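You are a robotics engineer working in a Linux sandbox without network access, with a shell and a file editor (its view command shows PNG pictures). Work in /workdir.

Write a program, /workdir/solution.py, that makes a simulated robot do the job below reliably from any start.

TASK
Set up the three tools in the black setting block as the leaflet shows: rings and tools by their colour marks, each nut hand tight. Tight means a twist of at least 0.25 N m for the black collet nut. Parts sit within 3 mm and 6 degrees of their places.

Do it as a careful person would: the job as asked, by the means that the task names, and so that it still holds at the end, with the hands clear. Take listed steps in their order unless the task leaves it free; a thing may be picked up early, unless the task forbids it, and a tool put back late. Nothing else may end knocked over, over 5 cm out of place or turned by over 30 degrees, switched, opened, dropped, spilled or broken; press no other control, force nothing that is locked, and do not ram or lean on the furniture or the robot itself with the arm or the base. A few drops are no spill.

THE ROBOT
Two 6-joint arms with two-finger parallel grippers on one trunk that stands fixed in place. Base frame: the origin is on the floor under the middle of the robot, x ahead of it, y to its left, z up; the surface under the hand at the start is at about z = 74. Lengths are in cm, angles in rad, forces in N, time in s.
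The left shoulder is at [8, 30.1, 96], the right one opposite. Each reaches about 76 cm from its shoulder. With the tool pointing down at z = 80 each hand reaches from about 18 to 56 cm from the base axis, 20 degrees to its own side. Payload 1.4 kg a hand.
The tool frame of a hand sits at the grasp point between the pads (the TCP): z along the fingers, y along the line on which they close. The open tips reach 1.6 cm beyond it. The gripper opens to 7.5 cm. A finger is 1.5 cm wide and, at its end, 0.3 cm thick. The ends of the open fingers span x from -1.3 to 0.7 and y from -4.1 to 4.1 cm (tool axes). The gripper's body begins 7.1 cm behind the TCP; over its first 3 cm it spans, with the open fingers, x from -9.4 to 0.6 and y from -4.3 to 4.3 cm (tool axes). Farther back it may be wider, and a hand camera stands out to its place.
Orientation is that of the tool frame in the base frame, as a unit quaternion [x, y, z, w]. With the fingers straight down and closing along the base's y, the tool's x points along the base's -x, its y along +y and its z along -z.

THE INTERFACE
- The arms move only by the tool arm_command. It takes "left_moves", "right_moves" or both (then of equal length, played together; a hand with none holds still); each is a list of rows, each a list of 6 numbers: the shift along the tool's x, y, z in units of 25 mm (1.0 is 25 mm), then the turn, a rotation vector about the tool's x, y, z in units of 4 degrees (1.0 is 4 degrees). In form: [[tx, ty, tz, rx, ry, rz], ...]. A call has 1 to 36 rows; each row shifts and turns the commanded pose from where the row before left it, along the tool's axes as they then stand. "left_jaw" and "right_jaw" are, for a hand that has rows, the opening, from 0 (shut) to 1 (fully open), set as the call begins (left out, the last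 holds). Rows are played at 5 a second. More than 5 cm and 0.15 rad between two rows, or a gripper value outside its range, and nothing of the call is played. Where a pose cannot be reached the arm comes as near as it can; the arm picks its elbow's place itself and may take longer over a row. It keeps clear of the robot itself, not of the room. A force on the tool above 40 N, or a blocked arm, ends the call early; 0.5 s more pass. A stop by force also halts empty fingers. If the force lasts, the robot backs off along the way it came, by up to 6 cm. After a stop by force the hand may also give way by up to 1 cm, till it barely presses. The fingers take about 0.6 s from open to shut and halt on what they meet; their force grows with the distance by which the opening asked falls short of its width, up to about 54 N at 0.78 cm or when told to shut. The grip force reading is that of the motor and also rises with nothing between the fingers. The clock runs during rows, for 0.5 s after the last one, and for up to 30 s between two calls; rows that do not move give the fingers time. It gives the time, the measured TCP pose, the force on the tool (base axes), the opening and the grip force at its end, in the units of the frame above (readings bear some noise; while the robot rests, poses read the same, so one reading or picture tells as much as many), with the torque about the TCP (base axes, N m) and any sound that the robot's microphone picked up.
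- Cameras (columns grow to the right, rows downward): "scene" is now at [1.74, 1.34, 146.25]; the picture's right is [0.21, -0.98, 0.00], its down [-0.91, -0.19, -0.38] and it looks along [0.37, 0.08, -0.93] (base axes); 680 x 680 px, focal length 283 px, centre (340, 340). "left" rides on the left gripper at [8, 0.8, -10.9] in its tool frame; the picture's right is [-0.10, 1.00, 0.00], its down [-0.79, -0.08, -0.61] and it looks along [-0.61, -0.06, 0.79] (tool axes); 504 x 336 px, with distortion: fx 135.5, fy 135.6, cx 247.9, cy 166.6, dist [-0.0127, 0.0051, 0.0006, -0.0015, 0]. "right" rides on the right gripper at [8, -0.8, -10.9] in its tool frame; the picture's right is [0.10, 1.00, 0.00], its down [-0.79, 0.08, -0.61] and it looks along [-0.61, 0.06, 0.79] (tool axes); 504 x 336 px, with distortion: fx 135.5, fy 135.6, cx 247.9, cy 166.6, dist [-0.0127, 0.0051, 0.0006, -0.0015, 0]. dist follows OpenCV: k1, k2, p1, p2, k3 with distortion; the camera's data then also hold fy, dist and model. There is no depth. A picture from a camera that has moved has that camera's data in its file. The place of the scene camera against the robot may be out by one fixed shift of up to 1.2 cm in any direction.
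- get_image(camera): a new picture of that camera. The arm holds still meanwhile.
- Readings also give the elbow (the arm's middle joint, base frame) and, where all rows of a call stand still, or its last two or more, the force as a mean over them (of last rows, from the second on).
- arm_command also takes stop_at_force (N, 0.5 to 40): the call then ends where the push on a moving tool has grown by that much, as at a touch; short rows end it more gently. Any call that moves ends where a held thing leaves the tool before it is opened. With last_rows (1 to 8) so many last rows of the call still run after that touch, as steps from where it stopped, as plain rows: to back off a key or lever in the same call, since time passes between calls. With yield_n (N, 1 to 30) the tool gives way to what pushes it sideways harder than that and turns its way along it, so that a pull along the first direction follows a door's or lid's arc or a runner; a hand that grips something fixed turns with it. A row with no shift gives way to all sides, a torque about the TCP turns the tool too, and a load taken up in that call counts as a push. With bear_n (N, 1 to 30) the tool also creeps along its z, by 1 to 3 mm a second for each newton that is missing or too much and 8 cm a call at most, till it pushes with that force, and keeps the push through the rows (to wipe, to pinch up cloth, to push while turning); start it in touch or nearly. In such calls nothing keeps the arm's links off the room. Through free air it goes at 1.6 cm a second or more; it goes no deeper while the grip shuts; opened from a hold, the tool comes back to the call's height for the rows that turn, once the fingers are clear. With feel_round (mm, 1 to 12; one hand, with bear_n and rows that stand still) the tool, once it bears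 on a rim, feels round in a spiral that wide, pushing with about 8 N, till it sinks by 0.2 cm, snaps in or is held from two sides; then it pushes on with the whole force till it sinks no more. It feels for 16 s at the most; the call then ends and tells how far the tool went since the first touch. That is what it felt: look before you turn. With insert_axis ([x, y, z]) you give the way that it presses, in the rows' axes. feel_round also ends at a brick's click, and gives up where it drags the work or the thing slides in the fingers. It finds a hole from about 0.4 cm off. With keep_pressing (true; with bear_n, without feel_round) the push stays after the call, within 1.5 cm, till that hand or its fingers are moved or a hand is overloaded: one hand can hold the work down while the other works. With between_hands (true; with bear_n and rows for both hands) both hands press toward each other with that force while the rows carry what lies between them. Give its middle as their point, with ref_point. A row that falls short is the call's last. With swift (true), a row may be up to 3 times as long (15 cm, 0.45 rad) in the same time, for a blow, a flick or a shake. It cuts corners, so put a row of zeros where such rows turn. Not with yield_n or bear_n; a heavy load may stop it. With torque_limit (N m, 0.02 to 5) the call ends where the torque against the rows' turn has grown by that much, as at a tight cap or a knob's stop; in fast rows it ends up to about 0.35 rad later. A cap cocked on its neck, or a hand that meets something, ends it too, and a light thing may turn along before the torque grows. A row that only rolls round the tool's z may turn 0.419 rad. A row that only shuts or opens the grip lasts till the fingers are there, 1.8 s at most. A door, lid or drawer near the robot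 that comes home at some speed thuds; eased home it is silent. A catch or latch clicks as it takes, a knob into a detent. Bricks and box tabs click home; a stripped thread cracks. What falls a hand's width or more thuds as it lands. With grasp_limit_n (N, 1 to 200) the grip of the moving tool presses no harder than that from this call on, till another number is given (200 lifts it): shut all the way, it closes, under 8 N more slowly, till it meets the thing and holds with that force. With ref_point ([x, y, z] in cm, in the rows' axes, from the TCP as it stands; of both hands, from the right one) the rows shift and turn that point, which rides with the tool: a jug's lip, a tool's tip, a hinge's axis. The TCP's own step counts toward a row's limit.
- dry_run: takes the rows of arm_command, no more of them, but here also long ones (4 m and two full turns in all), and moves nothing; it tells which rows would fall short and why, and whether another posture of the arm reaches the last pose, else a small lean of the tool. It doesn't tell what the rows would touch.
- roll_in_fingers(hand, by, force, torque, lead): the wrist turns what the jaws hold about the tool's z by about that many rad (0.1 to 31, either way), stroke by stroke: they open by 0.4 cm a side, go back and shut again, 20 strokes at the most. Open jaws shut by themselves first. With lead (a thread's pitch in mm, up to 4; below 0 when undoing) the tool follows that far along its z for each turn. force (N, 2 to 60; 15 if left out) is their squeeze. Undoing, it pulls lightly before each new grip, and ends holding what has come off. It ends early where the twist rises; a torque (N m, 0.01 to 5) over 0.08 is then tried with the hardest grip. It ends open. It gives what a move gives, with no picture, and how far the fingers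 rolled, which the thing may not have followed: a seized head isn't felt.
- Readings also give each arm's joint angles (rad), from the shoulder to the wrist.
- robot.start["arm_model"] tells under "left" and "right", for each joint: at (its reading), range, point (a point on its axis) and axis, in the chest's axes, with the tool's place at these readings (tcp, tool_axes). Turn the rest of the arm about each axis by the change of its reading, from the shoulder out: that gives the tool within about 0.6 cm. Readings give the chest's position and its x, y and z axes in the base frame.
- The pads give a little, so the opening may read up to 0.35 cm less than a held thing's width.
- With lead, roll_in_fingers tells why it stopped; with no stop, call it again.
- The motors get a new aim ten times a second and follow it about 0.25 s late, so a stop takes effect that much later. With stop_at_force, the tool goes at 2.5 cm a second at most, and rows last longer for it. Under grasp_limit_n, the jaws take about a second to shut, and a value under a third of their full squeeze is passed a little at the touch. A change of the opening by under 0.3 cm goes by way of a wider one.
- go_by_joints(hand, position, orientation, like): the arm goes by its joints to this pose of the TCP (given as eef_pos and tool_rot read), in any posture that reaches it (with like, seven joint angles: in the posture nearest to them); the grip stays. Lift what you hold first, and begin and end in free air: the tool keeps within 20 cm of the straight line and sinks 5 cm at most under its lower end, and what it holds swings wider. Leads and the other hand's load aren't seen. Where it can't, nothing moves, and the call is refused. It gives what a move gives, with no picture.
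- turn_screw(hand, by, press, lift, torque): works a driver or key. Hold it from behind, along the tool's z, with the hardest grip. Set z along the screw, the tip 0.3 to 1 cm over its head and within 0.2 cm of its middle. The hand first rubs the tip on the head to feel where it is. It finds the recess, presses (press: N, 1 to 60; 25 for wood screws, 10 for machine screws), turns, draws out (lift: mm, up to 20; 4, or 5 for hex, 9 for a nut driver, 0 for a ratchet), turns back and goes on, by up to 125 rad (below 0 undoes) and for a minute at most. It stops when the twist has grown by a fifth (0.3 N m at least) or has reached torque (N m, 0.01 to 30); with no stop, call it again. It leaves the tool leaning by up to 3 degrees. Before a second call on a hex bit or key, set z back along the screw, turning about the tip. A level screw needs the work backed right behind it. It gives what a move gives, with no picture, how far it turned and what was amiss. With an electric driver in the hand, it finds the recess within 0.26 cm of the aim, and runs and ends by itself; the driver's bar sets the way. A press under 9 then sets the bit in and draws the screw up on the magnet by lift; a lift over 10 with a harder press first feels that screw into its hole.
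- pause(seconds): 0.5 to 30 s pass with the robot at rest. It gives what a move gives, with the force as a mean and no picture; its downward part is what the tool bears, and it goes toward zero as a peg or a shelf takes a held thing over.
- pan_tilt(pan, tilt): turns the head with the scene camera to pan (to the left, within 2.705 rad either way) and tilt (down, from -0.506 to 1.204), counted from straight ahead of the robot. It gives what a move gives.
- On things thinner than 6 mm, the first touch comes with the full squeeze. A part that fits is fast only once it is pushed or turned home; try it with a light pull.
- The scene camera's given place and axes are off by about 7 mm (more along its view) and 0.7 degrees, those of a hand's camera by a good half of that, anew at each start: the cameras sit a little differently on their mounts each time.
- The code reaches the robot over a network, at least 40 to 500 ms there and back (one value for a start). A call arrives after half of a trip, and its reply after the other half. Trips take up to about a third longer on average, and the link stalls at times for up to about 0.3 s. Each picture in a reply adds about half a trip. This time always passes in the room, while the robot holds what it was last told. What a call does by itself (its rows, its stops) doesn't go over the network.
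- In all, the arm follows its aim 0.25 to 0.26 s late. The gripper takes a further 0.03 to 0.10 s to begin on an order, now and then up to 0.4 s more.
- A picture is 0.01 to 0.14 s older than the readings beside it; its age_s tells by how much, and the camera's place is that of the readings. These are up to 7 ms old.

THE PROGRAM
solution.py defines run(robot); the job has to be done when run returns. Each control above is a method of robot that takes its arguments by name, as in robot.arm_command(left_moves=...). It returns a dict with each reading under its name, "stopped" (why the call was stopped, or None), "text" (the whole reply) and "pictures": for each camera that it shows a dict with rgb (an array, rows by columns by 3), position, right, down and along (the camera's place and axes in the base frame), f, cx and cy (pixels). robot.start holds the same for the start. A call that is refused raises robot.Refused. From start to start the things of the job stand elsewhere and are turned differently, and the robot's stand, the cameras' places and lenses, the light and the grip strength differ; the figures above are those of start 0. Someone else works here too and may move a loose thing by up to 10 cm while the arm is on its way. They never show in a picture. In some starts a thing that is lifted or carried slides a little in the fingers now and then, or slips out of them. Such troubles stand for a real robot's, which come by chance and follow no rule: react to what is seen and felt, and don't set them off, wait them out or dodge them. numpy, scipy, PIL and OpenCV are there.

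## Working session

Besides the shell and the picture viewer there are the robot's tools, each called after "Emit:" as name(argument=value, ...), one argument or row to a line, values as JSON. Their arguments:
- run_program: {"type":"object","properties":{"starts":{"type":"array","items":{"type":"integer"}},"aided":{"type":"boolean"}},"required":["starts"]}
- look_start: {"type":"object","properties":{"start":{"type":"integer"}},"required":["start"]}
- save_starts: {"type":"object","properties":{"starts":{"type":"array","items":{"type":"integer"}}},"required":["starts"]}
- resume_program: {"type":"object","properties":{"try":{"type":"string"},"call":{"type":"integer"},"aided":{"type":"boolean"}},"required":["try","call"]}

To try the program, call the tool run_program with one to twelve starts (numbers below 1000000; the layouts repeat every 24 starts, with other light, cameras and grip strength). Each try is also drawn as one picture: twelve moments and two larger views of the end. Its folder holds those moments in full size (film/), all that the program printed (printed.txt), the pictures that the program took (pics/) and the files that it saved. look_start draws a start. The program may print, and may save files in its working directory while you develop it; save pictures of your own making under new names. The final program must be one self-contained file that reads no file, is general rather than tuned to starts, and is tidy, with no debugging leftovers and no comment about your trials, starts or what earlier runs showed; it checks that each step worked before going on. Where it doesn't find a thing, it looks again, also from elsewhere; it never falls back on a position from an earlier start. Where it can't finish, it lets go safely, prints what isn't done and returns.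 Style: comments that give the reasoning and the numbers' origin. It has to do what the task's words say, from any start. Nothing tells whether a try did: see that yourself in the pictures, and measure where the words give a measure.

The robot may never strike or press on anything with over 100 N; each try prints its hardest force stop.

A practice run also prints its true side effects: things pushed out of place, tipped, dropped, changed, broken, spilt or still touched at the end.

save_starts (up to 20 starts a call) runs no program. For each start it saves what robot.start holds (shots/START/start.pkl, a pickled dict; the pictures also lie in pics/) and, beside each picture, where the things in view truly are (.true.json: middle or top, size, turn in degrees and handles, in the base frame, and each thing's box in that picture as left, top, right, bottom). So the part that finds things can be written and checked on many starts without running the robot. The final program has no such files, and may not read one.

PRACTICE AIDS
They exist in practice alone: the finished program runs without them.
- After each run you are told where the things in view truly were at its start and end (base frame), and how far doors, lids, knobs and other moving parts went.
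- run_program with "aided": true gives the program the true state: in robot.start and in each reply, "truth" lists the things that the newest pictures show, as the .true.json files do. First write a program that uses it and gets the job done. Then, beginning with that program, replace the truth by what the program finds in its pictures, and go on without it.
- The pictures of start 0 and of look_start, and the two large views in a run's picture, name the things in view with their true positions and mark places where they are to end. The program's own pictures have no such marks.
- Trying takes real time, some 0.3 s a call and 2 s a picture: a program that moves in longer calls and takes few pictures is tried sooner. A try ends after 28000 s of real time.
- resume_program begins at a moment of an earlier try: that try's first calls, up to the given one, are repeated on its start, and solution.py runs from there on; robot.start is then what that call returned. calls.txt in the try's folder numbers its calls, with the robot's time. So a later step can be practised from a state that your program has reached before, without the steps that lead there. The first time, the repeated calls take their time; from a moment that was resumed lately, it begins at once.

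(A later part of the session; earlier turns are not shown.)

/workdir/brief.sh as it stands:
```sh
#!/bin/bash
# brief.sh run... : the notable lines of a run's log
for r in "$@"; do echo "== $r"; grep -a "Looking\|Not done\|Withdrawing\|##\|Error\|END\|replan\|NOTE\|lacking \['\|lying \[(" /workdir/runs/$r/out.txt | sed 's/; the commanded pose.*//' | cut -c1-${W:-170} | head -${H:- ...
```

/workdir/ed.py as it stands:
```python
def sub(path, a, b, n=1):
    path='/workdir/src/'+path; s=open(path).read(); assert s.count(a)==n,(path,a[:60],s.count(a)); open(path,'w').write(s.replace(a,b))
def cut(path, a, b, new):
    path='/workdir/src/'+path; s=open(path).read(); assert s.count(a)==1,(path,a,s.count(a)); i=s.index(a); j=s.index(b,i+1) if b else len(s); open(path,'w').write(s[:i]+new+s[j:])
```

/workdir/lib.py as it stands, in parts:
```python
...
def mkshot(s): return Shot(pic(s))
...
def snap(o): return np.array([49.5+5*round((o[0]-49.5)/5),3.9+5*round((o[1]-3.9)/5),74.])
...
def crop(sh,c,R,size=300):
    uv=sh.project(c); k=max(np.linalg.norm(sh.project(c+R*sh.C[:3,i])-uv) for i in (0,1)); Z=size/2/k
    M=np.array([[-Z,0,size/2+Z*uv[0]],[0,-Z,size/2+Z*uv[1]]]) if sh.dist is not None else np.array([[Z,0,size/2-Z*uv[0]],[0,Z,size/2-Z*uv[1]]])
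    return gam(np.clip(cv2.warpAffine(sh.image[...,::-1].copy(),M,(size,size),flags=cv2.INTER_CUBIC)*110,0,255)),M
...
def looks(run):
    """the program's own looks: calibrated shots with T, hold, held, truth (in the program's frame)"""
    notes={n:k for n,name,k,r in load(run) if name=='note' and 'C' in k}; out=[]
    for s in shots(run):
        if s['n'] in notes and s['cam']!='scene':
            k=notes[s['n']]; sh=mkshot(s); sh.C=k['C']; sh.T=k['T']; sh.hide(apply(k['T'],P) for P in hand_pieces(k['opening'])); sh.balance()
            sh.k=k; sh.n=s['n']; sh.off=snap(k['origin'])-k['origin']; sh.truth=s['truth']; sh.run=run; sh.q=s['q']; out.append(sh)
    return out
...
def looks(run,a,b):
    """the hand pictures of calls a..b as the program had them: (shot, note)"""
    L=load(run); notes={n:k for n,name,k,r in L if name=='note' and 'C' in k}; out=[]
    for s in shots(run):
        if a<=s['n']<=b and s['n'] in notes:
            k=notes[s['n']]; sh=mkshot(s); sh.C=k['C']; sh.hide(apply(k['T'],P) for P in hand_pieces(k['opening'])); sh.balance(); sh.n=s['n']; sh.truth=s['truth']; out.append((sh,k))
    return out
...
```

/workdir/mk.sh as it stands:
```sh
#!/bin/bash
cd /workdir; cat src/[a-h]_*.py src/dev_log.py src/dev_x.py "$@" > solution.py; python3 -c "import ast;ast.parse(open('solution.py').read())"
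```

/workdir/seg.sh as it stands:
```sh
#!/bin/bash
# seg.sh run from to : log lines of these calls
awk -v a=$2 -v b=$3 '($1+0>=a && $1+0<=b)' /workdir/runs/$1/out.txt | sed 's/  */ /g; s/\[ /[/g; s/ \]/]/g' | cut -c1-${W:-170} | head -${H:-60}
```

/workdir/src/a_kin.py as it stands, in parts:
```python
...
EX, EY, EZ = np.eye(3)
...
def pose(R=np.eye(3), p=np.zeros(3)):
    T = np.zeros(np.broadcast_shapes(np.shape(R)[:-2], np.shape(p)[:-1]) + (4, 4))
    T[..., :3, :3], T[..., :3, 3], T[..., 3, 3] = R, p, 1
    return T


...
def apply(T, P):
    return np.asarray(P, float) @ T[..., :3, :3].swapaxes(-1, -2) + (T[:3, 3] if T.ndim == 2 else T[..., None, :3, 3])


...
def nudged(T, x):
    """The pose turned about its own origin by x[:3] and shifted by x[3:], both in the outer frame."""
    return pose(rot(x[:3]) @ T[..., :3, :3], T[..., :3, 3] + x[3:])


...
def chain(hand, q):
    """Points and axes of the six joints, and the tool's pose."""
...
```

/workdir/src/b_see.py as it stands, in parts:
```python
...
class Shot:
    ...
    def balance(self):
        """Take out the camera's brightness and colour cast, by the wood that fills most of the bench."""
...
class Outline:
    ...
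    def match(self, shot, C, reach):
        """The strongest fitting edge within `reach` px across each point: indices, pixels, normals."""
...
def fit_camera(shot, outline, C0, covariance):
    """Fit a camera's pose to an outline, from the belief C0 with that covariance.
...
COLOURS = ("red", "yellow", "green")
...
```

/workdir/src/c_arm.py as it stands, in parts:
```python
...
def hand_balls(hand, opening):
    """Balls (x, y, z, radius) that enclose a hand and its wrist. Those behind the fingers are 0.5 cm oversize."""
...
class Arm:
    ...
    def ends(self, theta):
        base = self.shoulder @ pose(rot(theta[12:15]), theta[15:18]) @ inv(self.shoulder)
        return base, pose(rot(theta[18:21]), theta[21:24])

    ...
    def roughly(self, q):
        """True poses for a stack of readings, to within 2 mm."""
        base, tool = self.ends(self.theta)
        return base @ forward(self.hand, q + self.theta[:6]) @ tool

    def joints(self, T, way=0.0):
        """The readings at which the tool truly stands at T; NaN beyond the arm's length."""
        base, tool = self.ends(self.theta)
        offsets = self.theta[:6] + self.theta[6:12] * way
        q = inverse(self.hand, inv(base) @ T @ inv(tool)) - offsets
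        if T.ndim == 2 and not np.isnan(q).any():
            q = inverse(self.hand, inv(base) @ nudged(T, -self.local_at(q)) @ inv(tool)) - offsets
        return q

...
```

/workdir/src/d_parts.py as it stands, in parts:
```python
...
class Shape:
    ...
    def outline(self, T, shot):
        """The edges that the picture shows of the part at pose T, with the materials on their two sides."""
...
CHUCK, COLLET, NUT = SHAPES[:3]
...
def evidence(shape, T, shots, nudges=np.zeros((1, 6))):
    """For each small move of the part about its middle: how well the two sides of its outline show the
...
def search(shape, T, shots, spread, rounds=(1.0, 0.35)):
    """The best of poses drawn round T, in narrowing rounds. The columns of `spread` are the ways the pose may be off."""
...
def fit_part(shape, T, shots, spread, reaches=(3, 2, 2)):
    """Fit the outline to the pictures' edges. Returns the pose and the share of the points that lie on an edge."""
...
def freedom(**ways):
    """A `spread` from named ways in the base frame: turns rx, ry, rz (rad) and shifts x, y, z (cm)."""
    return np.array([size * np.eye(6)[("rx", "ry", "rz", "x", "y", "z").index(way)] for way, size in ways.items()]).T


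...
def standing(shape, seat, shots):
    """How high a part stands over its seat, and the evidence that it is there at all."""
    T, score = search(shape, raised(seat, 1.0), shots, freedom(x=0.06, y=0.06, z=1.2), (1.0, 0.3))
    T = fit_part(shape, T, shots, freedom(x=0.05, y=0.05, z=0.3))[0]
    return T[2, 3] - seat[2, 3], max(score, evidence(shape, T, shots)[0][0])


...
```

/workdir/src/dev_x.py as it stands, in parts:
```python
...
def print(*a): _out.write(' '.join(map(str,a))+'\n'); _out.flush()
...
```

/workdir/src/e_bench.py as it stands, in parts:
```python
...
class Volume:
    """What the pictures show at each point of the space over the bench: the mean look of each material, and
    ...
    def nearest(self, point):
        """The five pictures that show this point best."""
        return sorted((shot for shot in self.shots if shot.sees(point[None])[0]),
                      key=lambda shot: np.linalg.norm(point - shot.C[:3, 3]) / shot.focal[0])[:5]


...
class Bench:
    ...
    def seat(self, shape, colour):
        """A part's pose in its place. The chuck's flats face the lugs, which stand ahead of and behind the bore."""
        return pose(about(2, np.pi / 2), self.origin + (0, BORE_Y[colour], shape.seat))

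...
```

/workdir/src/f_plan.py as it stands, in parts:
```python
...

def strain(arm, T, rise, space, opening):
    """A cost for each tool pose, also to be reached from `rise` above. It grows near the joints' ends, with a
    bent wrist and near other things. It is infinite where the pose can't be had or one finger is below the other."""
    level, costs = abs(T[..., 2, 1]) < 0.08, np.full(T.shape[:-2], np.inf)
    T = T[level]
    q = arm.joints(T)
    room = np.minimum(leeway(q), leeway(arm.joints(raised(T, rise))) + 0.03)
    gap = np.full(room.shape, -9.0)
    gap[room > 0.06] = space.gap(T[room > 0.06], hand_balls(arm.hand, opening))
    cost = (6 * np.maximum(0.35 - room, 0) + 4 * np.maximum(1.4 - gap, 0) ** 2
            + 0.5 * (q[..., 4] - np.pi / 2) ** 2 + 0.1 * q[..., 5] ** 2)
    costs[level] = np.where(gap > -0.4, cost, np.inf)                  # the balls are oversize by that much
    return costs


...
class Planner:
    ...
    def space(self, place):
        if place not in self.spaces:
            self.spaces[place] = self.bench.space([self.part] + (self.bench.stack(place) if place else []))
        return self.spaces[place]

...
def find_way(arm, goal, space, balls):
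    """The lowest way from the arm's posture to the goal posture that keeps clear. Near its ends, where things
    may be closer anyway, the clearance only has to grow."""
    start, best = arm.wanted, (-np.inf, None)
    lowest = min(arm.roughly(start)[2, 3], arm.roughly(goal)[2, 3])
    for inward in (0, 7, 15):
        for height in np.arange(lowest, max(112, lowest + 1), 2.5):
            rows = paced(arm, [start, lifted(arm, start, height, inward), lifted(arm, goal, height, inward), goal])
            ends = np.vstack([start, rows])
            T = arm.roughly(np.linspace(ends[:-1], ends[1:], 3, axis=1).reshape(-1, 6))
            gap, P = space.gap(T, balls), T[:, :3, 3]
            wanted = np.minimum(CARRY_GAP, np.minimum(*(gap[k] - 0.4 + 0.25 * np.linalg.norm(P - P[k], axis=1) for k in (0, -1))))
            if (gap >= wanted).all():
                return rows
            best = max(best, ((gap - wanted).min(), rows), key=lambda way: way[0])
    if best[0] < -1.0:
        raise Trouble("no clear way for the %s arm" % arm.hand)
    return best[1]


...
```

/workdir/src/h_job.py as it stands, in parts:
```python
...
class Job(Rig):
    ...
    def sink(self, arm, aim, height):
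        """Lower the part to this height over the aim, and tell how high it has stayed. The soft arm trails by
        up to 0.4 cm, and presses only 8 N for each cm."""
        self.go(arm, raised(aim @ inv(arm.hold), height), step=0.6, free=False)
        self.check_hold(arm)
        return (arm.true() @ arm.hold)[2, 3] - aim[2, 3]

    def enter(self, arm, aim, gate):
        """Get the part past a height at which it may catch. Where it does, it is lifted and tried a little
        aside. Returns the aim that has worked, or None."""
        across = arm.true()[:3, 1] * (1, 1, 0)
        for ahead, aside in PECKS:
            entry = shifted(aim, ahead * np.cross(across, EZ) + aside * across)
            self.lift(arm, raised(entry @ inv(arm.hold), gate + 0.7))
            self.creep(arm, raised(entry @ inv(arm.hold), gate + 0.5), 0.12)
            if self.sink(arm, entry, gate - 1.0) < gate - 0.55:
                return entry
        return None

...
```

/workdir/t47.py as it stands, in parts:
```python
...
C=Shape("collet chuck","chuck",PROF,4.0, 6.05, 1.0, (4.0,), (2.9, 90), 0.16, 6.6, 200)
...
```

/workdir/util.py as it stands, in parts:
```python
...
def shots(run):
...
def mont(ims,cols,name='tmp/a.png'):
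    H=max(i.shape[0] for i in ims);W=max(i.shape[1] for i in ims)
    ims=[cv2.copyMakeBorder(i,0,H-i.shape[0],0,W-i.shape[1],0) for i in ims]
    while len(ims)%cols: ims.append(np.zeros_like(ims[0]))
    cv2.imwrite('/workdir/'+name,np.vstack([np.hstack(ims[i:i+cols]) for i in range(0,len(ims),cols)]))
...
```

```bash
cd /workdir && cat > t68.py <<'E'
import re,glob,collections,numpy as np
D=collections.defaultdict(list)
for f in sorted(glob.glob('runs/02[3-7]*/out.txt')):
    name=None; prev=''
    for l in open(f,errors='ignore'):
        m=re.search(r'FETCH (\S+ ?[a-z]*) ',l)
        if m: name=m.group(1).strip(); name='ring' if 'ring' in name else name
        m=re.search(r'down cmd (\S+) foot \[\s*(\S+)\s+(\S+)\s+(\S+?)\s*\]',l)
        if m and 'crept' in prev: D[name,float(m.group(1))].append(float(m.group(4))-float(m.group(1))-1)
        prev=l
for k,v in sorted(D.items()):
    h=np.histogram(v,np.arange(-1.4,.41,.1))[0]; print('%-22s'%(k,),' '.join('%3s'%(x or '.') for x in h))
print(' '*22,' '.join('%3d'%round(10*x) for x in np.arange(-1.4,.31,.1)))
E
python3 t68.py;  H=40 W=130 ./seg.sh 027_start156 618 662 | grep -v crept
```

```text
('collet chuck', -0.1)   .   .   .   .   .   .   .   .   1   .   .   .   .   .   .   .   .   .
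('collet chuck', 2.0)    .   3   3   2   9   5   6   3   6   2   .   1   .   3   3   1   1   .
('collet chuck', 2.3)    .   .   2   2   9   6   1   .   2   .   .   .   1   1   1   .   .   .
('collet nut', 0.05)     1   1   2   2   7   5   1   1   1   .   1   1   .   3   .   .   .   .
('collet nut', 0.35)     .   2   2   2   4   6   .   .   1   .   .   .   .   .   .   .   .   .
('countersink', 2.4)     .   .   .   .   2   1   1   2   1   1   .   .   2   .   .   .   .   1
('countersink', 3.2)     .   .   .   .   .   2   3   .   1   .   .   .   .   .   .   .   .   .
('edge finder', 2.4)     .   1   1   3   2   .   .   .   1   2   .   .   2   2   .   .   1   .
('edge finder', 3.2)     .   1   .   .   2   2   1   .   .   .   .   .   .   .   .   .   .   .
('ring', -0.1)           .   .   .   .   .   .   1   .   .   .   .   .   .   .   .   .   .   .
('ring', 1.3)            .   1   3   4   6   6   .   .   1   .   .   .   .   .   4   7   3   .
('ring', 1.4)            .   1   4   5   6   3   2   .   2   2   .   1   2   3   1   .   .   .
('ring', 1.7)            1   3   3   5   3   2   1   .   .   .   2   2   .   .   .   .   .   .
('ring', 3.0)            .   .   3   4   5   2   4   2   1   .   1   .   .   .   .   .   .   .
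('ring', 3.3)            .   .   3   3   8   2   3   2   .   .   .   .   .   .   .   .   .   .
('twist drill', 2.4)     1   1   .   1   4   .   1   .   1   .   .   2   .   .   .   .   .   .
('twist drill', 3.2)     1   .   1   1   .   1   1   .   .   .   .   .   .   .   .   .   .   .
                       -14 -13 -12 -11 -10  -9  -8  -7  -6  -5  -4  -3  -2  -1   0   1   2   3
 620 1567.1 inhand score 1.42 d [0.02 0.01 -0.11] swing -0.2 true-est [0.17 0.08 -0.04] tilt 1/0
 626 1580.6 down cmd 2.40 foot [-0.2 0.01 2.93] F [3.3 1.2 -0.4] true-est [0.12 0.08 -0.03] tilt 1/0
 631 1591.0 down cmd 2.40 foot [0.37 0.15 3.64] F [0.5 -0.2 4.2] true-est [0.1 0.07 0.16] tilt 1/1
 635 1599.1 down cmd 2.40 foot [-0.08 0.02 2.89] F [0.6 0.8 0.7] true-est [0.13 0.11 0.11] tilt 1/1
 638 1604.9 down cmd 2.40 foot [0.02 0.28 3.24] F [4.4 1.9 1.5] true-est [0.04 0.02 -0.04] tilt 2/1
 642 1613.1 down cmd 2.40 foot [0.24 -0.14 3.38] F [3.2 1.1 2.9] true-est [0.01 0.08 0.02] tilt 1/1
 648 1626.0 down cmd 2.40 foot [1.63 0.74 3.84] F [1.7 0.2 1.6] true-est [0.13 0.08 0.07] tilt 1/3
 652 1634.2 down cmd 2.40 foot [-0.11 -0. 3.29] F [0.4 0.4 1.9] true-est [0.11 -0.04 0.01] tilt 1/1
 653 1636.5 NOTE lower failed
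 656 1641.2 inhand score 1.43 d [-0. -0. -0.02] swing 0.0 true-est [0.14 0.01 -0.02] tilt 3/0
 662 1654.9 down cmd 2.40 foot [0.16 0.2 3.38] F [4.3 1.4 4.4] true-est [0.1 0.02 -0.08] tilt 2/1
```

```bash
cd /workdir && python3 - <<'E'
from ed import *
sub('h_job.py','''            if self.sink(arm, entry, gate - 1.0) < gate - 0.55:
                return entry
''','''            height = self.sink(arm, entry, gate - 1.0)
            if gate - 0.55 < height < gate - 0.3:                       # friction alone may hold it back that much
                height = self.sink(arm, entry, gate - 1.4)
            if height <= gate - 0.55:
                return entry
''')
sub('c_arm.py','''    def joints(self, T, way=0.0):''','''    def forearm(self, q):
        """Four points on the outer half of the forearm, for a stack of readings."""
        elbow, wrist = chain(self.hand, q + self.theta[:6])[0][2:4]
        return apply(self.ends(self.theta)[0], np.linspace(elbow, wrist, 7)[3:])

    def joints(self, T, way=0.0):''')
sub('f_plan.py','''def strain(arm, T, rise''','''def clearance(arm, q, balls, space):
    """How far the hand's balls and the forearm, 9 cm thick at the most, are from other things in each posture."""
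    forearm = space.gap(pose(p=arm.forearm(q)), np.array([[0, 0, 0, 4.5]]))
    return np.minimum(space.gap(arm.roughly(q), balls), forearm.min(axis=0))


def strain(arm, T, rise''')
sub('f_plan.py','''space.gap(T[room > 0.06], hand_balls(arm.hand, opening))''','''clearance(arm, q[room > 0.06], hand_balls(arm.hand, opening), space)''')
sub('f_plan.py','''            T = arm.roughly(np.linspace(ends[:-1], ends[1:], 3, axis=1).reshape(-1, 6))
            gap, P = space.gap(T, balls), T[:, :3, 3]
''','''            q = np.linspace(ends[:-1], ends[1:], 3, axis=1).reshape(-1, 6)
            gap, P = clearance(arm, q, balls, space), arm.roughly(q)[:, :3, 3]
''')
E
(python3 mock.py 0 2 11 12 13 14 > tmp/m1.txt & python3 mock.py 15 16 17 20 22 23 > tmp/m2.txt; wait); cat tmp/m1.txt tmp/m2.txt | cut -c1-200;  H=40 W=150 ./brief.sh 027_start158
```

```text
0 OK 390 calls 49 grips sim 1070 cpu 17 {'hand': (0.1, 11), 'arm': (4.6, 137)} 
2 OK 376 calls 50 grips sim 1029 cpu 15 {'hand': (0.1, 11), 'arm': (2.8, 90)} 
11 OK 380 calls 49 grips sim 1063 cpu 16 {'hand': (0.1, 11), 'arm': (1.9, 72)} 
12 OK 442 calls 65 grips sim 1178 cpu 19 {'hand': (0.1, 22), 'arm': (5.7, 16)} 
13 OK 383 calls 49 grips sim 1085 cpu 18 {'hand': (0.1, 25), 'arm': (2.4, 330)} 
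14 OK 408 calls 59 grips sim 1114 cpu 17 {'hand': (0.1, 11), 'arm': (2.0, 92)} 
15 OK 426 calls 64 grips sim 1148 cpu 17 {'hand': (0.1, 11), 'arm': (5.6, 138)} 
16 OK 411 calls 58 grips sim 1132 cpu 16 {'hand': (0.1, 26), 'arm': (1.9, 214)} 
17 OK 405 calls 56 grips sim 1071 cpu 16 {'hand': (0.1, 25), 'arm': (2.7, 132)} 
20 OK 417 calls 60 grips sim 1116 cpu 18 {'hand': (-0.0, 149), 'arm': (6.6, 225)} 
22 OK 382 calls 49 grips sim 1075 cpu 16 {'hand': (0.1, 11), 'arm': (0.7, 126)} 
23 OK 382 calls 49 grips sim 1069 cpu 16 {'hand': (0.1, 11), 'arm': (0.7, 260)} 
== 027_start158
Looking again: stopped in row 6 (right hand): the held thing left the tool
 198  405.0   NOTE standing spring collet dz -0.76 score 0.25
 198  405.0 SURVEY origin [53.6 -1.  74. ] lacking [] lying [('spring collet', array([ 47.4 , -43.28,  74.85]))] cpu 23 mem 357
 254  536.2 FETCH spring collet [ 47.4  -43.28  74.85] right lean 8 head 76 cost 5.5 -> [34.79  2.19] NOTE toppled skew 0 slant 90 goal up 0.1
 269  578.4 FETCH spring collet [34.79  2.19 74.85] left lean 22 head -135 cost 0.3 -> yellow NOTE toppled skew 0 slant 60 goal up 1.0
Looking again: the spring collet isn't in the yellow place
 316  675.4   NOTE standing spring collet dz -0.28 score 0.36
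 370  871.8   ## stopped in row 3 (left hand): the torque grew by the amount asked
 436 1073.1   ## stopped in row 3 (right hand): the torque grew by the amount asked
 507 1303.0   ## stopped in row 12 (right hand): the torque grew by the amount asked
 645 1591.2 END cpu 39 mem 357
```

```bash
cd /workdir && cat > t69.py <<'E'
import re,glob,collections,numpy as np
D=collections.defaultdict(list)
for f in sorted(glob.glob('runs/02[3-7]*/out.txt')):
    for l in open(f,errors='ignore'):
        m=re.search(r'(NOTE )?standing (.*) dz (\S+) score (\S+)',l)
        if m:
            n=m.group(2); n='ring' if n.endswith(' ring') else n
            if m.group(1): print(f[5:-8],l.strip()[:80])
            else: D[n].append((float(m.group(3)),float(m.group(4))))
for k,v in D.items():
    v=np.array(v); print(k,len(v),'dz',np.percentile(v[:,0],[0,5,50,95,100]).round(2),'score',np.sort(v[:,1])[:5],np.median(v[:,1]))
E
python3 t69.py; ./seg.sh 027_start158 280 292
```

```text
023_start88 264  536.2   NOTE standing spring collet dz -0.22 score 0.41
027_start158 198  405.0   NOTE standing spring collet dz -0.76 score 0.25
027_start158 316  675.4   NOTE standing spring collet dz -0.28 score 0.36
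collet chuck 54 dz [-0.23 -0.16 -0.07  0.02  0.25] score [0.18 0.19 0.21 0.23 0.25] 0.43
ring 40 dz [-0.57 -0.36 -0.16 -0.06  0.88] score [0.25 0.26 0.28 0.29 0.29] 0.335
spring collet 39 dz [-1.41 -0.42 -0.19 -0.04  0.12] score [0.1  0.16 0.25 0.27 0.28] 0.37
collet nut 39 dz [-0.62 -0.51 -0.42 -0.27 -0.12] score [0.53 0.55 0.59 0.64 0.66] 0.76
countersink 22 dz [-0.31 -0.27 -0.08 -0.01  0.  ] score [0.37 0.37 0.38 0.4  0.43] 0.485
edge finder 24 dz [-0.67 -0.47 -0.12 -0.02  0.02] score [0.35 0.36 0.38 0.4  0.4 ] 0.56
twist drill 27 dz [-0.46 -0.42 -0.21 -0.07 -0.05] score [0.29 0.3  0.33 0.36 0.39] 0.44
 282 617.6 inhand score 0.88 d [-0.33 0.19 -0.02] swing 6.6 true-est [0.16 0.04 0.2] tilt 2/6
 285 622.9 locate share 0.48 [0.02 0.01 0.01] [-0.26 0.18 0.02]
 285 622.9 inhand score 0.69 d [0. -0. -0.15] swing -0.0 true-est [0.13 0.01 0.3] tilt 6/1
 288 629.6 crept 2 [0.08 0.08 0.06]
 289 631.5 down cmd 1.40 foot [-0.03 0.04 1.28] F [0.8 -0.1 0.5] true-est [0.13 -0.03 0.42] tilt 4/0
 290 633.1 down cmd 0.50 foot [-0.07 -0.02 0.65] F [-0.2 0.6 1.4] true-est [0.07 0.03 0.25] tilt 4/1
```

```bash
cd /workdir && cat > t70.py <<'E'
from lib import *
import re,collections
D=collections.defaultdict(list); ims=[]
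for f in sorted(glob.glob('runs/02[3-7]*/out.txt')):
    run=f[5:-8]; ev=[]
    for l in open(f,errors='ignore'):
        m=re.match(r'\s*(\d+)\s+\S+\s+standing (.*) dz (\S+) score (\S+)',l)
        if m and 'collet' in m.group(2) and 'nut' not in m.group(2): ev.append((int(m.group(1)),m.group(2),float(m.group(4))))
    if not ev: continue
    LL={s.n:(s,k) for s,k in looks(run,min(e[0] for e in ev),max(e[0] for e in ev))}
    for n,name,old in ev:
        if n not in LL: continue
        s,k=LL[n]; B=Bench(k['origin']); col=min(COLOURS,key=lambda c:np.linalg.norm(B.seat(COLLET,c)[:2,3]-k['T'][:2,3])); seat=B.seat(COLLET,col)
        h,sc=standing(COLLET,seat,[s]); D[name].append((sc,h,old,run,n,s,seat))
for k,v in D.items():
    v.sort(key=lambda x:x[0]); v=v if 'spring' in k else v[::-1]
    print(k,[(round(x[0],2),round(x[1],1)) for x in v[:12]])
    ims+=[crop(x[5],x[6][:3,3]+2.4*EZ,4,180)[0] for x in v[:6]]
mont(ims,6)
E
python3 t70.py | sed 's/np.float64//g'
```

```text
collet chuck [((0.4), (-1.0)), ((0.34), (-0.3)), ((0.31), (1.3)), ((0.28), (0.5)), ((0.27), (2.4)), ((0.27), (3.1)), ((0.27), (-0.5)), ((0.25), (2.4)), ((0.24), (-0.1)), ((0.22), (2.3)), ((0.22), (0.5)), ((0.22), (-0.7))]
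spring collet [((0.28), (-0.4)), ((0.29), (-0.4)), ((0.29), (-0.1)), ((0.29), (-0.1)), ((0.36), (0.1)), ((0.36), (-0.2)), ((0.4), (-0.1)), ((0.42), (0.6)), ((0.43), (-0.2)), ((0.43), (-0.0)), ((0.44), (0.1)), ((0.44), (0.2))]
```

View /workdir/tmp/a.png

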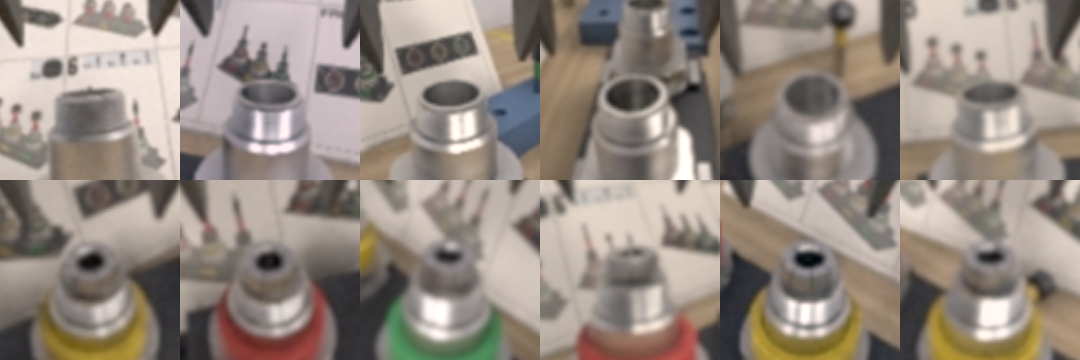

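```bash
cd /workdir && cat > t71.py <<'E'
from lib import *
import re,collections,gzip
out=[]
for f in sorted(glob.glob('runs/02[3-7]*/out.txt')):
    run=f[5:-8]; ns=[int(l.split()[0]) for l in open(f,errors='ignore') if ' SURVEY ' in l][1:]
    if '159' in run or '156' in run or '161' in run: ns=ns[:3]
    for n in ns:
        H=looks(run,n-17,n)[-12:]
        if len(H)<12: continue
        o=H[-1][1]['origin']; B=Bench(o); S=[s for s,k in H]; off=snap(o)-o
        sc=mkshot([s for s in shots(run) if s['cam']=='scene' and s['n']<n][-1]); sc.balance(); sc.C=nudged(sc.C,fit_camera(sc,B.outline(sc.C[:3,3]),sc.C,np.diag([.015]*3+[1.5]*3)**2)[0]); S.append(sc)
        tr={(t['name'],tuple(t['centre'])) for s in S[:-1] for t in s.truth}
        V=Volume.__new__(Volume); V.shots=S
        for c in COLOURS:
            seat=B.seat(COLLET,c); names={nm for nm,ce in tr if np.linalg.norm(np.array(ce[:2])-off[:2]-seat[:2,3])<.5}
            if 'bare collet chuck' not in names or 'black collet nut' in names: continue
            N=V.nearest(apply(seat,1.7*EZ)); h,s1=standing(COLLET,seat,N)
            z=np.outer([-.2,-.1,0,.1],np.r_[0,0,0,EZ]); s0=evidence(COLLET,seat,N,z)[0].max()
            sh=fit_part(COLLET,seat,N,freedom(x=.05,y=.05,z=.1))[1]
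            out.append(('spring collet' in names,round(s1,2),round(h,1),round(s0,2),round(sh,2)))
for k in (True,False): print(k,[tuple(map(float,x[1:])) for x in sorted(out,key=lambda x:x[1]) if x[0]==k][::1 if k else -1][:14],sum(x[0]==k for x in out))
E
python3 t71.py
```

```text
True [(0.41, -0.0, 0.35, 0.44), (0.42, -0.0, 0.4, 0.41), (0.42, -0.1, 0.4, 0.46), (0.42, -0.2, 0.42, 0.44), (0.43, -0.3, 0.42, 0.37), (0.44, -0.1, 0.42, 0.44), (0.45, -0.2, 0.42, 0.41), (0.46, -0.1, 0.43, 0.47), (0.47, -0.1, 0.46, 0.43), (0.5, -0.1, 0.5, 0.51), (0.52, -0.3, 0.52, 0.43), (0.55, -0.1, 0.53, 0.37)] 12
False [(0.26, -0.8, 0.22, 0.5), (0.21, -0.8, 0.18, 0.41), (0.2, -0.9, 0.16, 0.36), (0.2, -0.8, 0.17, 0.38), (0.18, -0.9, 0.14, 0.36), (0.18, -0.8, 0.14, 0.41), (0.18, -0.9, 0.12, 0.4), (0.18, -0.8, 0.18, 0.35), (0.18, -0.8, 0.14, 0.29), (0.17, -0.9, 0.11, 0.35), (0.17, -0.7, 0.1, 0.38), (0.17, -0.9, 0.12, 0.35), (0.17, -0.9, 0.12, 0.36), (0.17, -0.8, 0.12, 0.38)] 56
```

```bash
cd /workdir && ./mk.sh && du -sh runs && df -h . | tail -1
```

```text
1.5G	runs
/dev/vda        252G  4.0G   78G   5% /
```

Emit:
run_program(
  starts=[180,183,173,186,187,188,189,191],
  aided=true,
)

```text
start 180: the program ran to its end; ended at 1725 s after 650 calls; force stops 0; side effects: none; picture: runs/030_start180/film.png
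truly, at the start (base frame, cm): bare collet chuck middle [51.7, 31.6, 78.9], turned -29.0 degrees; red marker ring middle [41.0, 26.5, 74.7], turned -106.0 degrees; spring collet middle [68.6, 6.8, 75.7], turned -138.0 degrees; twist drill middle [67.9, -21.6, 80.2], turned 4.0 degrees; bare collet chuck middle [75.2, 37.3, 78.9], turned 19.0 degrees; yellow marker ring middle [50.7, 15.5, 74.7], turned -135.0 degrees; spring collet middle [47.9, -19.3, 75.7], turned 9.0 degrees; countersink middle [50.3, -31.2, 78.3], turned 10.0 degrees; bare collet chuck middle [60.2, 50.2, 78.9], turned 11.0 degrees; green marker ring middle [49.1, 41.8, 74.7], turned -114.0 degrees; spring collet middle [48.3, 6.3, 75.7], turned -135.0 degrees; edge finder middle [67.5, -16.1, 80.1], turned 4.0 degrees; black collet nut middle [41.4, 4.7, 75.2], turned -166.0 degrees; black collet nut middle [40.8, -5.9, 75.2], turned -164.0 degrees; black collet nut middle [39.4, -20.0, 75.2], turned 99.0 degrees; brass bush middle [43.9, -49.1, 75.0], turned -90.0 degrees
truly, at the end (base frame, cm): bare collet chuck middle [59.4, 18.9, 79.9], turned -90.0 degrees; red marker ring middle [59.4, 19.0, 81.5], turned -73.0 degrees; twist drill middle [59.4, 18.9, 88.1], turned 45.0 degrees; bare collet chuck middle [59.4, -1.1, 79.9], turned -91.0 degrees; yellow marker ring middle [59.4, 9.0, 81.5], turned -156.0 degrees; countersink middle [59.3, 8.9, 86.7], turned 80.0 degrees; bare collet chuck middle [59.4, 8.9, 79.9], turned -90.0 degrees; green marker ring middle [59.4, -1.1, 81.5], turned -144.0 degrees; edge finder middle [59.4, -1.1, 88.0], turned 17.0 degrees; black collet nut middle [59.4, 18.9, 85.1], turned -155.0 degrees; black collet nut middle [59.4, 8.9, 85.1], turned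 -155.0 degrees; black collet nut middle [59.4, -1.1, 85.1], turned 103.0 degrees; aluminium gripper finger middle [43.9, 62.9, 77.1], turned -90.0 degrees; aluminium gripper finger middle [43.9, 55.9, 77.1], turned -90.0 degrees; white box right front ear middle [43.8, -65.2, 74.1], turned to -0.0 degrees (shut 90.0, open 0.0); toothed steel jaw middle [43.9, 74.0, 76.2], turned -90.0 degrees
truly, parts that move: white box right front ear turns from 90 (shut) to 0 (open) degrees: -0 at the start, -0 to -0 on the way, -0 at the end
ended

start 183: the program ran to its end; ended at 1687 s after 698 calls; force stops 0; side effects: none; picture: runs/030_start183/film.png
truly, at the start (base frame, cm): bare collet chuck middle [47.7, 28.7, 78.9], turned 103.0 degrees; red marker ring middle [43.4, 18.9, 74.7], turned -93.0 degrees; spring collet middle [42.8, -26.2, 75.7], turned -127.0 degrees; twist drill middle [65.9, -29.6, 80.2], turned 0.0 degrees; bare collet chuck middle [48.7, -5.6, 78.9], turned -172.0 degrees; yellow marker ring middle [52.0, 20.8, 74.7], turned 91.0 degrees; spring collet middle [50.2, -12.8, 75.7], turned 153.0 degrees; countersink middle [72.5, -31.3, 78.3], turned -79.0 degrees; bare collet chuck middle [68.3, 8.3, 78.9], turned -95.0 degrees; green marker ring middle [51.6, 38.0, 74.7], turned 21.0 degrees; spring collet middle [46.7, -37.4, 75.7], turned -53.0 degrees; edge finder middle [65.9, -24.1, 80.1], turned 0.0 degrees; black collet nut middle [44.6, 3.0, 75.2], turned -155.0 degrees; black collet nut middle [40.8, -10.1, 75.2], turned 62.0 degrees; black collet nut middle [43.8, -18.2, 75.2], turned -171.0 degrees; brass bush middle [43.9, -54.1, 75.0], turned -90.0 degrees
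truly, at the end (base frame, cm): bare collet chuck middle [59.4, 3.9, 79.9], turned 89.0 degrees; red marker ring middle [59.4, 13.9, 81.5], turned -92.0 degrees; twist drill middle [59.4, 13.9, 88.1], turned 45.0 degrees; bare collet chuck middle [59.4, -6.1, 79.9], turned -90.0 degrees; yellow marker ring middle [59.4, 4.0, 81.5], turned 81.0 degrees; countersink middle [59.4, 4.0, 86.7], turned -41.0 degrees; bare collet chuck middle [59.4, 13.9, 79.9], turned -90.0 degrees; green marker ring middle [59.4, -6.2, 81.5], turned -39.0 degrees; edge finder middle [59.4, -6.2, 88.0], turned 20.0 degrees; black collet nut middle [59.4, -6.1, 85.1], turned 167.0 degrees; black collet nut middle [59.4, 13.9, 85.1], turned 74.0 degrees; black collet nut middle [59.4, 3.9, 85.1], turned -170.0 degrees; aluminium gripper finger middle [43.9, 57.9, 77.1], turned -90.0 degrees; aluminium gripper finger middle [43.9, 50.9, 77.1], turned -90.0 degrees; brass bush middle [43.9, -54.1, 75.0], turned -90.0 degrees; toothed steel jaw middle [43.9, 69.0, 76.2], turned -90.0 degrees
ended

start 173: the program ran to its end; ended at 2438 s after 1081 calls; force stops 0; side effects: ts countersink on the floor; picture: runs/030_start173/film.png
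truly, at the start (base frame, cm): bare collet chuck middle [55.5, 40.3, 78.9], turned 40.0 degrees; red marker ring middle [45.3, 24.9, 74.7], turned 39.0 degrees; spring collet middle [54.1, -28.9, 75.7], turned 60.0 degrees; twist drill middle [64.3, -27.2, 80.2], turned 0.0 degrees; bare collet chuck middle [35.7, 20.2, 78.9], turned -176.0 degrees; yellow marker ring middle [45.7, 7.2, 74.7], turned 37.0 degrees; spring collet middle [44.5, -16.1, 75.7], turned -130.0 degrees; countersink middle [61.0, 7.4, 78.3], turned 158.0 degrees; bare collet chuck middle [56.1, 27.5, 78.9], turned -115.0 degrees; green marker ring middle [41.5, 36.4, 74.7], turned 2.0 degrees; spring collet middle [43.7, -36.5, 75.7], turned -160.0 degrees; edge finder middle [64.3, -21.7, 80.1], turned 0.0 degrees; black collet nut middle [36.4, 2.8, 75.2], turned -102.0 degrees; black collet nut middle [44.9, -0.6, 75.2], turned -180.0 degrees; black collet nut middle [40.8, -25.9, 75.2], turned -125.0 degrees; square flange middle [42.9, -45.1, 74.8], turned -95.0 degrees
truly, at the end (base frame, cm): bare collet chuck middle [54.4, 13.9, 79.9], turned 90.0 degrees; red marker ring middle [54.4, 13.9, 81.5], turned 28.0 degrees; twist drill middle [54.4, 13.8, 88.1], turned 29.0 degrees; bare collet chuck middle [54.4, -6.1, 79.9], turned 90.0 degrees; yellow marker ring middle [54.4, 3.9, 81.5], turned 25.0 degrees; bare collet chuck middle [54.4, 3.9, 79.9], turned -90.0 degrees; green marker ring middle [54.4, -6.1, 81.5], turned -86.0 degrees; edge finder middle [54.4, -6.1, 88.0], turned 30.0 degrees; black collet nut middle [54.4, 3.9, 85.1], turned -131.0 degrees; black collet nut middle [54.4, 13.9, 85.1], turned 179.0 degrees; black collet nut middle [54.4, -6.1, 85.1], turned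 -107.0 degrees; aluminium gripper finger middle [38.9, 57.9, 77.1], turned -90.0 degrees; aluminium gripper finger middle [38.9, 50.9, 77.1], turned -90.0 degrees; toothed steel jaw middle [38.9, 69.0, 76.2], turned -90.0 degrees; brass bush middle [38.9, -54.1, 75.0], turned -90.0 degrees; blue gripper cover middle [49.9, 56.9, 75.6], turned -90.0 degrees
truly, parts that move: white box right front ear turns from 90 (shut) to 0 (open) degrees: -0 at the start, -0 to -0 on the way, -0 at the end; white box inner wall turns from 90 (shut) to 0 (open) degrees: 0 at the start, 0 to 0 on the way, 0 at the end
ended

start 186: the program ran to its end; ended at 1346 s after 571 calls; force stops 0; side effects: none; picture: runs/030_start186/film.png
truly, at the start (base frame, cm): bare collet chuck middle [63.7, 14.3, 78.9], turned -98.0 degrees; red marker ring middle [47.9, 26.1, 74.7], turned -137.0 degrees; spring collet middle [39.2, -23.5, 75.7], turned -44.0 degrees; twist drill middle [62.6, -31.1, 80.2], turned 3.0 degrees; bare collet chuck middle [54.4, 39.2, 78.9], turned 57.0 degrees; yellow marker ring middle [44.9, 11.1, 74.7], turned 129.0 degrees; spring collet middle [45.9, 2.6, 75.7], turned 160.0 degrees; countersink middle [38.4, -17.0, 78.3], turned -104.0 degrees; bare collet chuck middle [61.2, 24.9, 78.9], turned -143.0 degrees; green marker ring middle [39.6, 39.0, 74.7], turned -102.0 degrees; spring collet middle [33.5, -6.8, 75.7], turned 108.0 degrees; edge finder middle [62.4, -25.6, 80.1], turned 3.0 degrees; black collet nut middle [35.7, 0.0, 75.2], turned 155.0 degrees; black collet nut middle [42.5, -9.2, 75.2], turned 68.0 degrees; black collet nut middle [44.8, -37.6, 75.2], turned 113.0 degrees; square flange middle [42.9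, -45.1, 74.8], turned -95.0 degrees
truly, at the end (base frame, cm): bare collet chuck middle [54.4, -6.1, 79.9], turned -90.0 degrees; red marker ring middle [54.4, 13.9, 81.5], turned -144.0 degrees; twist drill middle [54.4, 14.0, 88.1], turned 49.0 degrees; bare collet chuck middle [54.4, 13.9, 79.9], turned 90.0 degrees; yellow marker ring middle [54.4, 4.0, 81.5], turned 108.0 degrees; countersink middle [54.3, 3.9, 86.7], turned -74.0 degrees; bare collet chuck middle [54.4, 3.9, 79.9], turned -90.0 degrees; green marker ring middle [54.3, -6.1, 81.5], turned -100.0 degrees; edge finder middle [54.4, -6.1, 88.0], turned 43.0 degrees; black collet nut middle [54.4, -6.1, 85.1], turned 118.0 degrees; black collet nut middle [54.4, 13.9, 85.1], turned 79.0 degrees; black collet nut middle [54.4, 3.9, 85.1], turned 159.0 degrees; aluminium gripper finger middle [38.9, 57.9, 77.1], turned -90.0 degrees; aluminium gripper finger middle [38.9, 50.9, 77.1], turned -90.0 degrees; toothed steel jaw middle [38.9, 69.0, 76.2], turned -90.0 degrees; brass bush middle [38.9, -54.1, 75.0], turned -90.0 degrees
ended

start 187: the program ran to its end; ended at 1326 s after 581 calls; force stops 0; side effects: none; picture: runs/030_start187/film.png
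truly, at the start (base frame, cm): bare collet chuck middle [61.8, -4.3, 78.9], turned -168.0 degrees; red marker ring middle [36.5, 31.8, 74.7], turned -31.0 degrees; spring collet middle [57.4, -31.0, 75.7], turned -107.0 degrees; twist drill middle [58.6, -24.7, 80.2], turned 3.0 degrees; bare collet chuck middle [51.5, 41.1, 78.9], turned 98.0 degrees; yellow marker ring middle [41.5, 19.5, 74.7], turned -162.0 degrees; spring collet middle [44.9, 9.6, 75.7], turned -103.0 degrees; countersink middle [75.8, -25.3, 78.3], turned 106.0 degrees; bare collet chuck middle [55.2, 30.6, 78.9], turned -134.0 degrees; green marker ring middle [34.5, 45.7, 74.7], turned 180.0 degrees; spring collet middle [43.3, 0.4, 75.7], turned -106.0 degrees; edge finder middle [58.3, -19.2, 80.1], turned 3.0 degrees; black collet nut middle [37.3, 11.0, 75.2], turned -125.0 degrees; black collet nut middle [36.4, -9.7, 75.2], turned 22.0 degrees; black collet nut middle [36.7, -2.4, 75.2], turned -85.0 degrees; brass bush middle [38.9, -49.1, 75.0], turned -90.0 degrees
truly, at the end (base frame, cm): bare collet chuck middle [54.4, -1.1, 79.9], turned -90.0 degrees; red marker ring middle [54.4, 18.8, 81.5], turned -3.0 degrees; twist drill middle [54.4, 18.8, 88.1], turned 68.0 degrees; bare collet chuck middle [54.4, 8.9, 79.9], turned 90.0 degrees; yellow marker ring middle [54.4, 8.8, 81.5], turned -162.0 degrees; countersink middle [54.4, 8.9, 86.7], turned 126.0 degrees; bare collet chuck middle [54.4, 18.9, 79.9], turned -90.0 degrees; green marker ring middle [54.4, -1.1, 81.5], turned 179.0 degrees; edge finder middle [54.4, -1.1, 88.0], turned 44.0 degrees; black collet nut middle [54.4, 8.9, 85.1], turned -136.0 degrees; black collet nut middle [54.4, 18.9, 85.1], turned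 40.0 degrees; black collet nut middle [54.4, -1.1, 85.1], turned -113.0 degrees; aluminium gripper finger middle [38.9, 62.9, 77.1], turned -90.0 degrees; aluminium gripper finger middle [38.9, 55.9, 77.1], turned -90.0 degrees; white box right front ear middle [38.8, -65.2, 74.1], turned to -0.0 degrees (shut 90.0, open 0.0); blue gripper cover middle [49.9, 61.9, 75.6], turned -90.0 degrees
truly, parts that move: white box right front ear turns from 90 (shut) to 0 (open) degrees: -0 at the start, -0 to -0 on the way, -0 at the end
ended

start 188: the program ran to its end; ended at 1434 s after 564 calls; force stops 0; side effects: none; picture: runs/030_start188/film.png
truly, at the start (base frame, cm): bare collet chuck middle [38.1, 36.1, 78.9], turned -106.0 degrees; red marker ring middle [38.2, 18.9, 74.7], turned 84.0 degrees; spring collet middle [33.4, -9.3, 75.7], turned 159.0 degrees; twist drill middle [62.7, -26.5, 80.2], turned -5.0 degrees; bare collet chuck middle [49.0, 29.1, 78.9], turned -171.0 degrees; yellow marker ring middle [45.1, 9.1, 74.7], turned -122.0 degrees; spring collet middle [45.4, -21.0, 75.7], turned -168.0 degrees; countersink middle [62.4, -1.1, 78.3], turned -80.0 degrees; bare collet chuck middle [60.5, 24.3, 78.9], turned 54.0 degrees; green marker ring middle [41.2, 27.3, 74.7], turned -1.0 degrees; spring collet middle [69.8, -27.1, 75.7], turned 74.0 degrees; edge finder middle [63.2, -21.0, 80.1], turned -5.0 degrees; black collet nut middle [45.8, -10.1, 75.2], turned 3.0 degrees; black collet nut middle [37.3, -16.0, 75.2], turned -150.0 degrees; black collet nut middle [41.4, -38.9, 75.2], turned -84.0 degrees; aluminium gripper finger middle [38.9, 45.9, 77.1], turned -90.0 degrees
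truly, at the end (base frame, cm): bare collet chuck middle [54.4, 8.9, 79.9], turned -91.0 degrees; red marker ring middle [54.4, 9.0, 81.5], turned 44.0 degrees; twist drill middle [54.3, 8.9, 88.1], turned 25.0 degrees; bare collet chuck middle [54.4, -11.1, 79.9], turned 90.0 degrees; yellow marker ring middle [54.4, -1.1, 81.5], turned -104.0 degrees; countersink middle [54.4, -1.2, 86.7], turned -80.0 degrees; bare collet chuck middle [54.4, -1.1, 79.9], turned 89.0 degrees; green marker ring middle [54.4, -11.0, 81.5], turned -101.0 degrees; edge finder middle [54.4, -11.0, 88.0], turned 25.0 degrees; black collet nut middle [54.4, -1.1, 85.1], turned 1.0 degrees; black collet nut middle [54.4, 8.9, 85.1], turned -132.0 degrees; black collet nut middle [54.4, -11.1, 85.1], turned -73.0 degrees; aluminium gripper finger middle [38.9, 52.9, 77.1], turned -90.0 degrees; toothed steel jaw middle [38.9, 64.0, 76.2], turned -90.0 degrees; brass bush middle [38.9, -59.1, 75.0], turned -90.0 degrees; spacer middle [47.9, -59.1, 74.8], turned -90.0 degrees
ended

start 189: the program ran to its end; ended at 1218 s after 545 calls; force stops 0; side effects: none; picture: runs/030_start189/film.png
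truly, at the start (base frame, cm): bare collet chuck middle [59.0, 51.1, 78.9], turned -109.0 degrees; red marker ring middle [41.8, 36.7, 74.7], turned -158.0 degrees; spring collet middle [47.5, -25.0, 75.7], turned -81.0 degrees; twist drill middle [61.1, -22.7, 80.2], turned -18.0 degrees; bare collet chuck middle [36.8, 48.0, 78.9], turned -175.0 degrees; yellow marker ring middle [41.7, 24.6, 74.7], turned 24.0 degrees; spring collet middle [45.3, 6.6, 75.7], turned 89.0 degrees; countersink middle [62.4, -5.7, 78.3], turned -154.0 degrees; bare collet chuck middle [61.9, 20.3, 78.9], turned -73.0 degrees; green marker ring middle [53.0, 38.5, 74.7], turned 150.0 degrees; spring collet middle [38.2, 6.1, 75.7], turned 13.0 degrees; edge finder middle [62.8, -17.4, 80.1], turned -18.0 degrees; black collet nut middle [41.0, 12.1, 75.2], turned 90.0 degrees; black collet nut middle [36.3, -5.9, 75.2], turned -4.0 degrees; black collet nut middle [42.1, -12.6, 75.2], turned -154.0 degrees; brass bush middle [38.9, -44.1, 75.0], turned -90.0 degrees
truly, at the end (base frame, cm): bare collet chuck middle [54.4, 23.9, 79.9], turned -90.0 degrees; red marker ring middle [54.4, 23.9, 81.5], turned -179.0 degrees; twist drill middle [54.4, 23.9, 88.1], turned 22.0 degrees; bare collet chuck middle [54.4, 13.9, 79.9], turned 90.0 degrees; yellow marker ring middle [54.4, 13.8, 81.5], turned 15.0 degrees; countersink middle [54.4, 13.8, 86.7], turned -114.0 degrees; bare collet chuck middle [54.4, 3.9, 79.9], turned -90.0 degrees; green marker ring middle [54.4, 4.0, 81.5], turned 113.0 degrees; edge finder middle [54.4, 4.0, 88.0], turned 1.0 degrees; black collet nut middle [54.4, 23.9, 85.1], turned 90.0 degrees; black collet nut middle [54.4, 3.9, 85.1], turned 0.0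 degrees; black collet nut middle [54.4, 13.9, 85.1], turned -139.0 degrees; aluminium gripper finger middle [38.9, 60.9, 77.1], turned -90.0 degrees; aluminium gripper finger middle [38.9, 67.9, 77.1], turned -90.0 degrees; white box right front ear middle [38.8, -60.2, 74.1], turned to -0.0 degrees (shut 90.0, open 0.0); blue gripper cover middle [49.9, 66.9, 75.6], turned -90.0 degrees
truly, parts that move: white box right front ear turns from 90 (shut) to 0 (open) degrees: -0 at the start, -0 to -0 on the way, -0 at the end
ended

start 191: the program ran to its end; ended at 1923 s after 906 calls; force stops 0; side effects: none; picture: runs/030_start191/film.png
truly, at the start (base frame, cm): bare collet chuck middle [45.9, 22.9, 78.9], turned 86.0 degrees; red marker ring middle [32.9, 22.7, 74.7], turned -65.0 degrees; spring collet middle [39.7, 3.9, 75.7], turned -55.0 degrees; twist drill middle [53.8, -20.3, 80.2], turned -25.0 degrees; bare collet chuck middle [44.9, 33.5, 78.9], turned -16.0 degrees; yellow marker ring middle [34.4, 13.9, 74.7], turned 11.0 degrees; spring collet middle [41.0, 9.8, 75.7], turned 91.0 degrees; countersink middle [58.7, 14.9, 78.3], turned 143.0 degrees; bare collet chuck middle [65.9, 37.7, 78.9], turned -53.0 degrees; green marker ring middle [35.4, 35.8, 74.7], turned 167.0 degrees; spring collet middle [39.1, -20.9, 75.7], turned 145.0 degrees; edge finder middle [56.2, -15.4, 80.1], turned -25.0 degrees; black collet nut middle [32.9, -9.6, 75.2], turned 42.0 degrees; black collet nut middle [40.7, -9.8, 75.2], turned 32.0 degrees; black collet nut middle [29.3, -26.1, 75.2], turned 94.0 degrees; square flange middle [37.9, -45.1, 74.8], turned -95.0 degrees
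truly, at the end (base frame, cm): bare collet chuck middle [49.4, 13.9, 79.9], turned 88.0 degrees; red marker ring middle [49.4, 13.9, 81.5], turned -76.0 degrees; spring collet middle [34.7, 8.5, 75.7], turned 179.0 degrees; twist drill middle [53.8, -20.3, 80.2], turned -25.0 degrees; bare collet chuck middle [49.4, 3.9, 79.9], turned -92.0 degrees; yellow marker ring middle [49.5, 3.9, 81.5], turned 18.0 degrees; spring collet middle [49.4, 13.9, 84.1], turned 111.0 degrees; countersink middle [58.7, 14.9, 78.3], turned 143.0 degrees; bare collet chuck middle [49.4, -6.1, 79.9], turned -90.0 degrees; green marker ring middle [49.4, -6.1, 81.5], turned 37.0 degrees; spring collet middle [49.4, -6.1, 84.1], turned -155.0 degrees; edge finder middle [56.2, -15.4, 80.1], turned -25.0 degrees; black collet nut middle [32.9, -9.6, 75.2], turned 42.0 degrees; black collet nut middle [40.7, -9.8, 75.2], turned 32.0 degrees; black collet nut middle [29.3, -26.1, 75.2], turned 94.0 degrees; aluminium gripper finger middle [33.9, 57.9, 77.1], turned -90.0 degrees
ended
```

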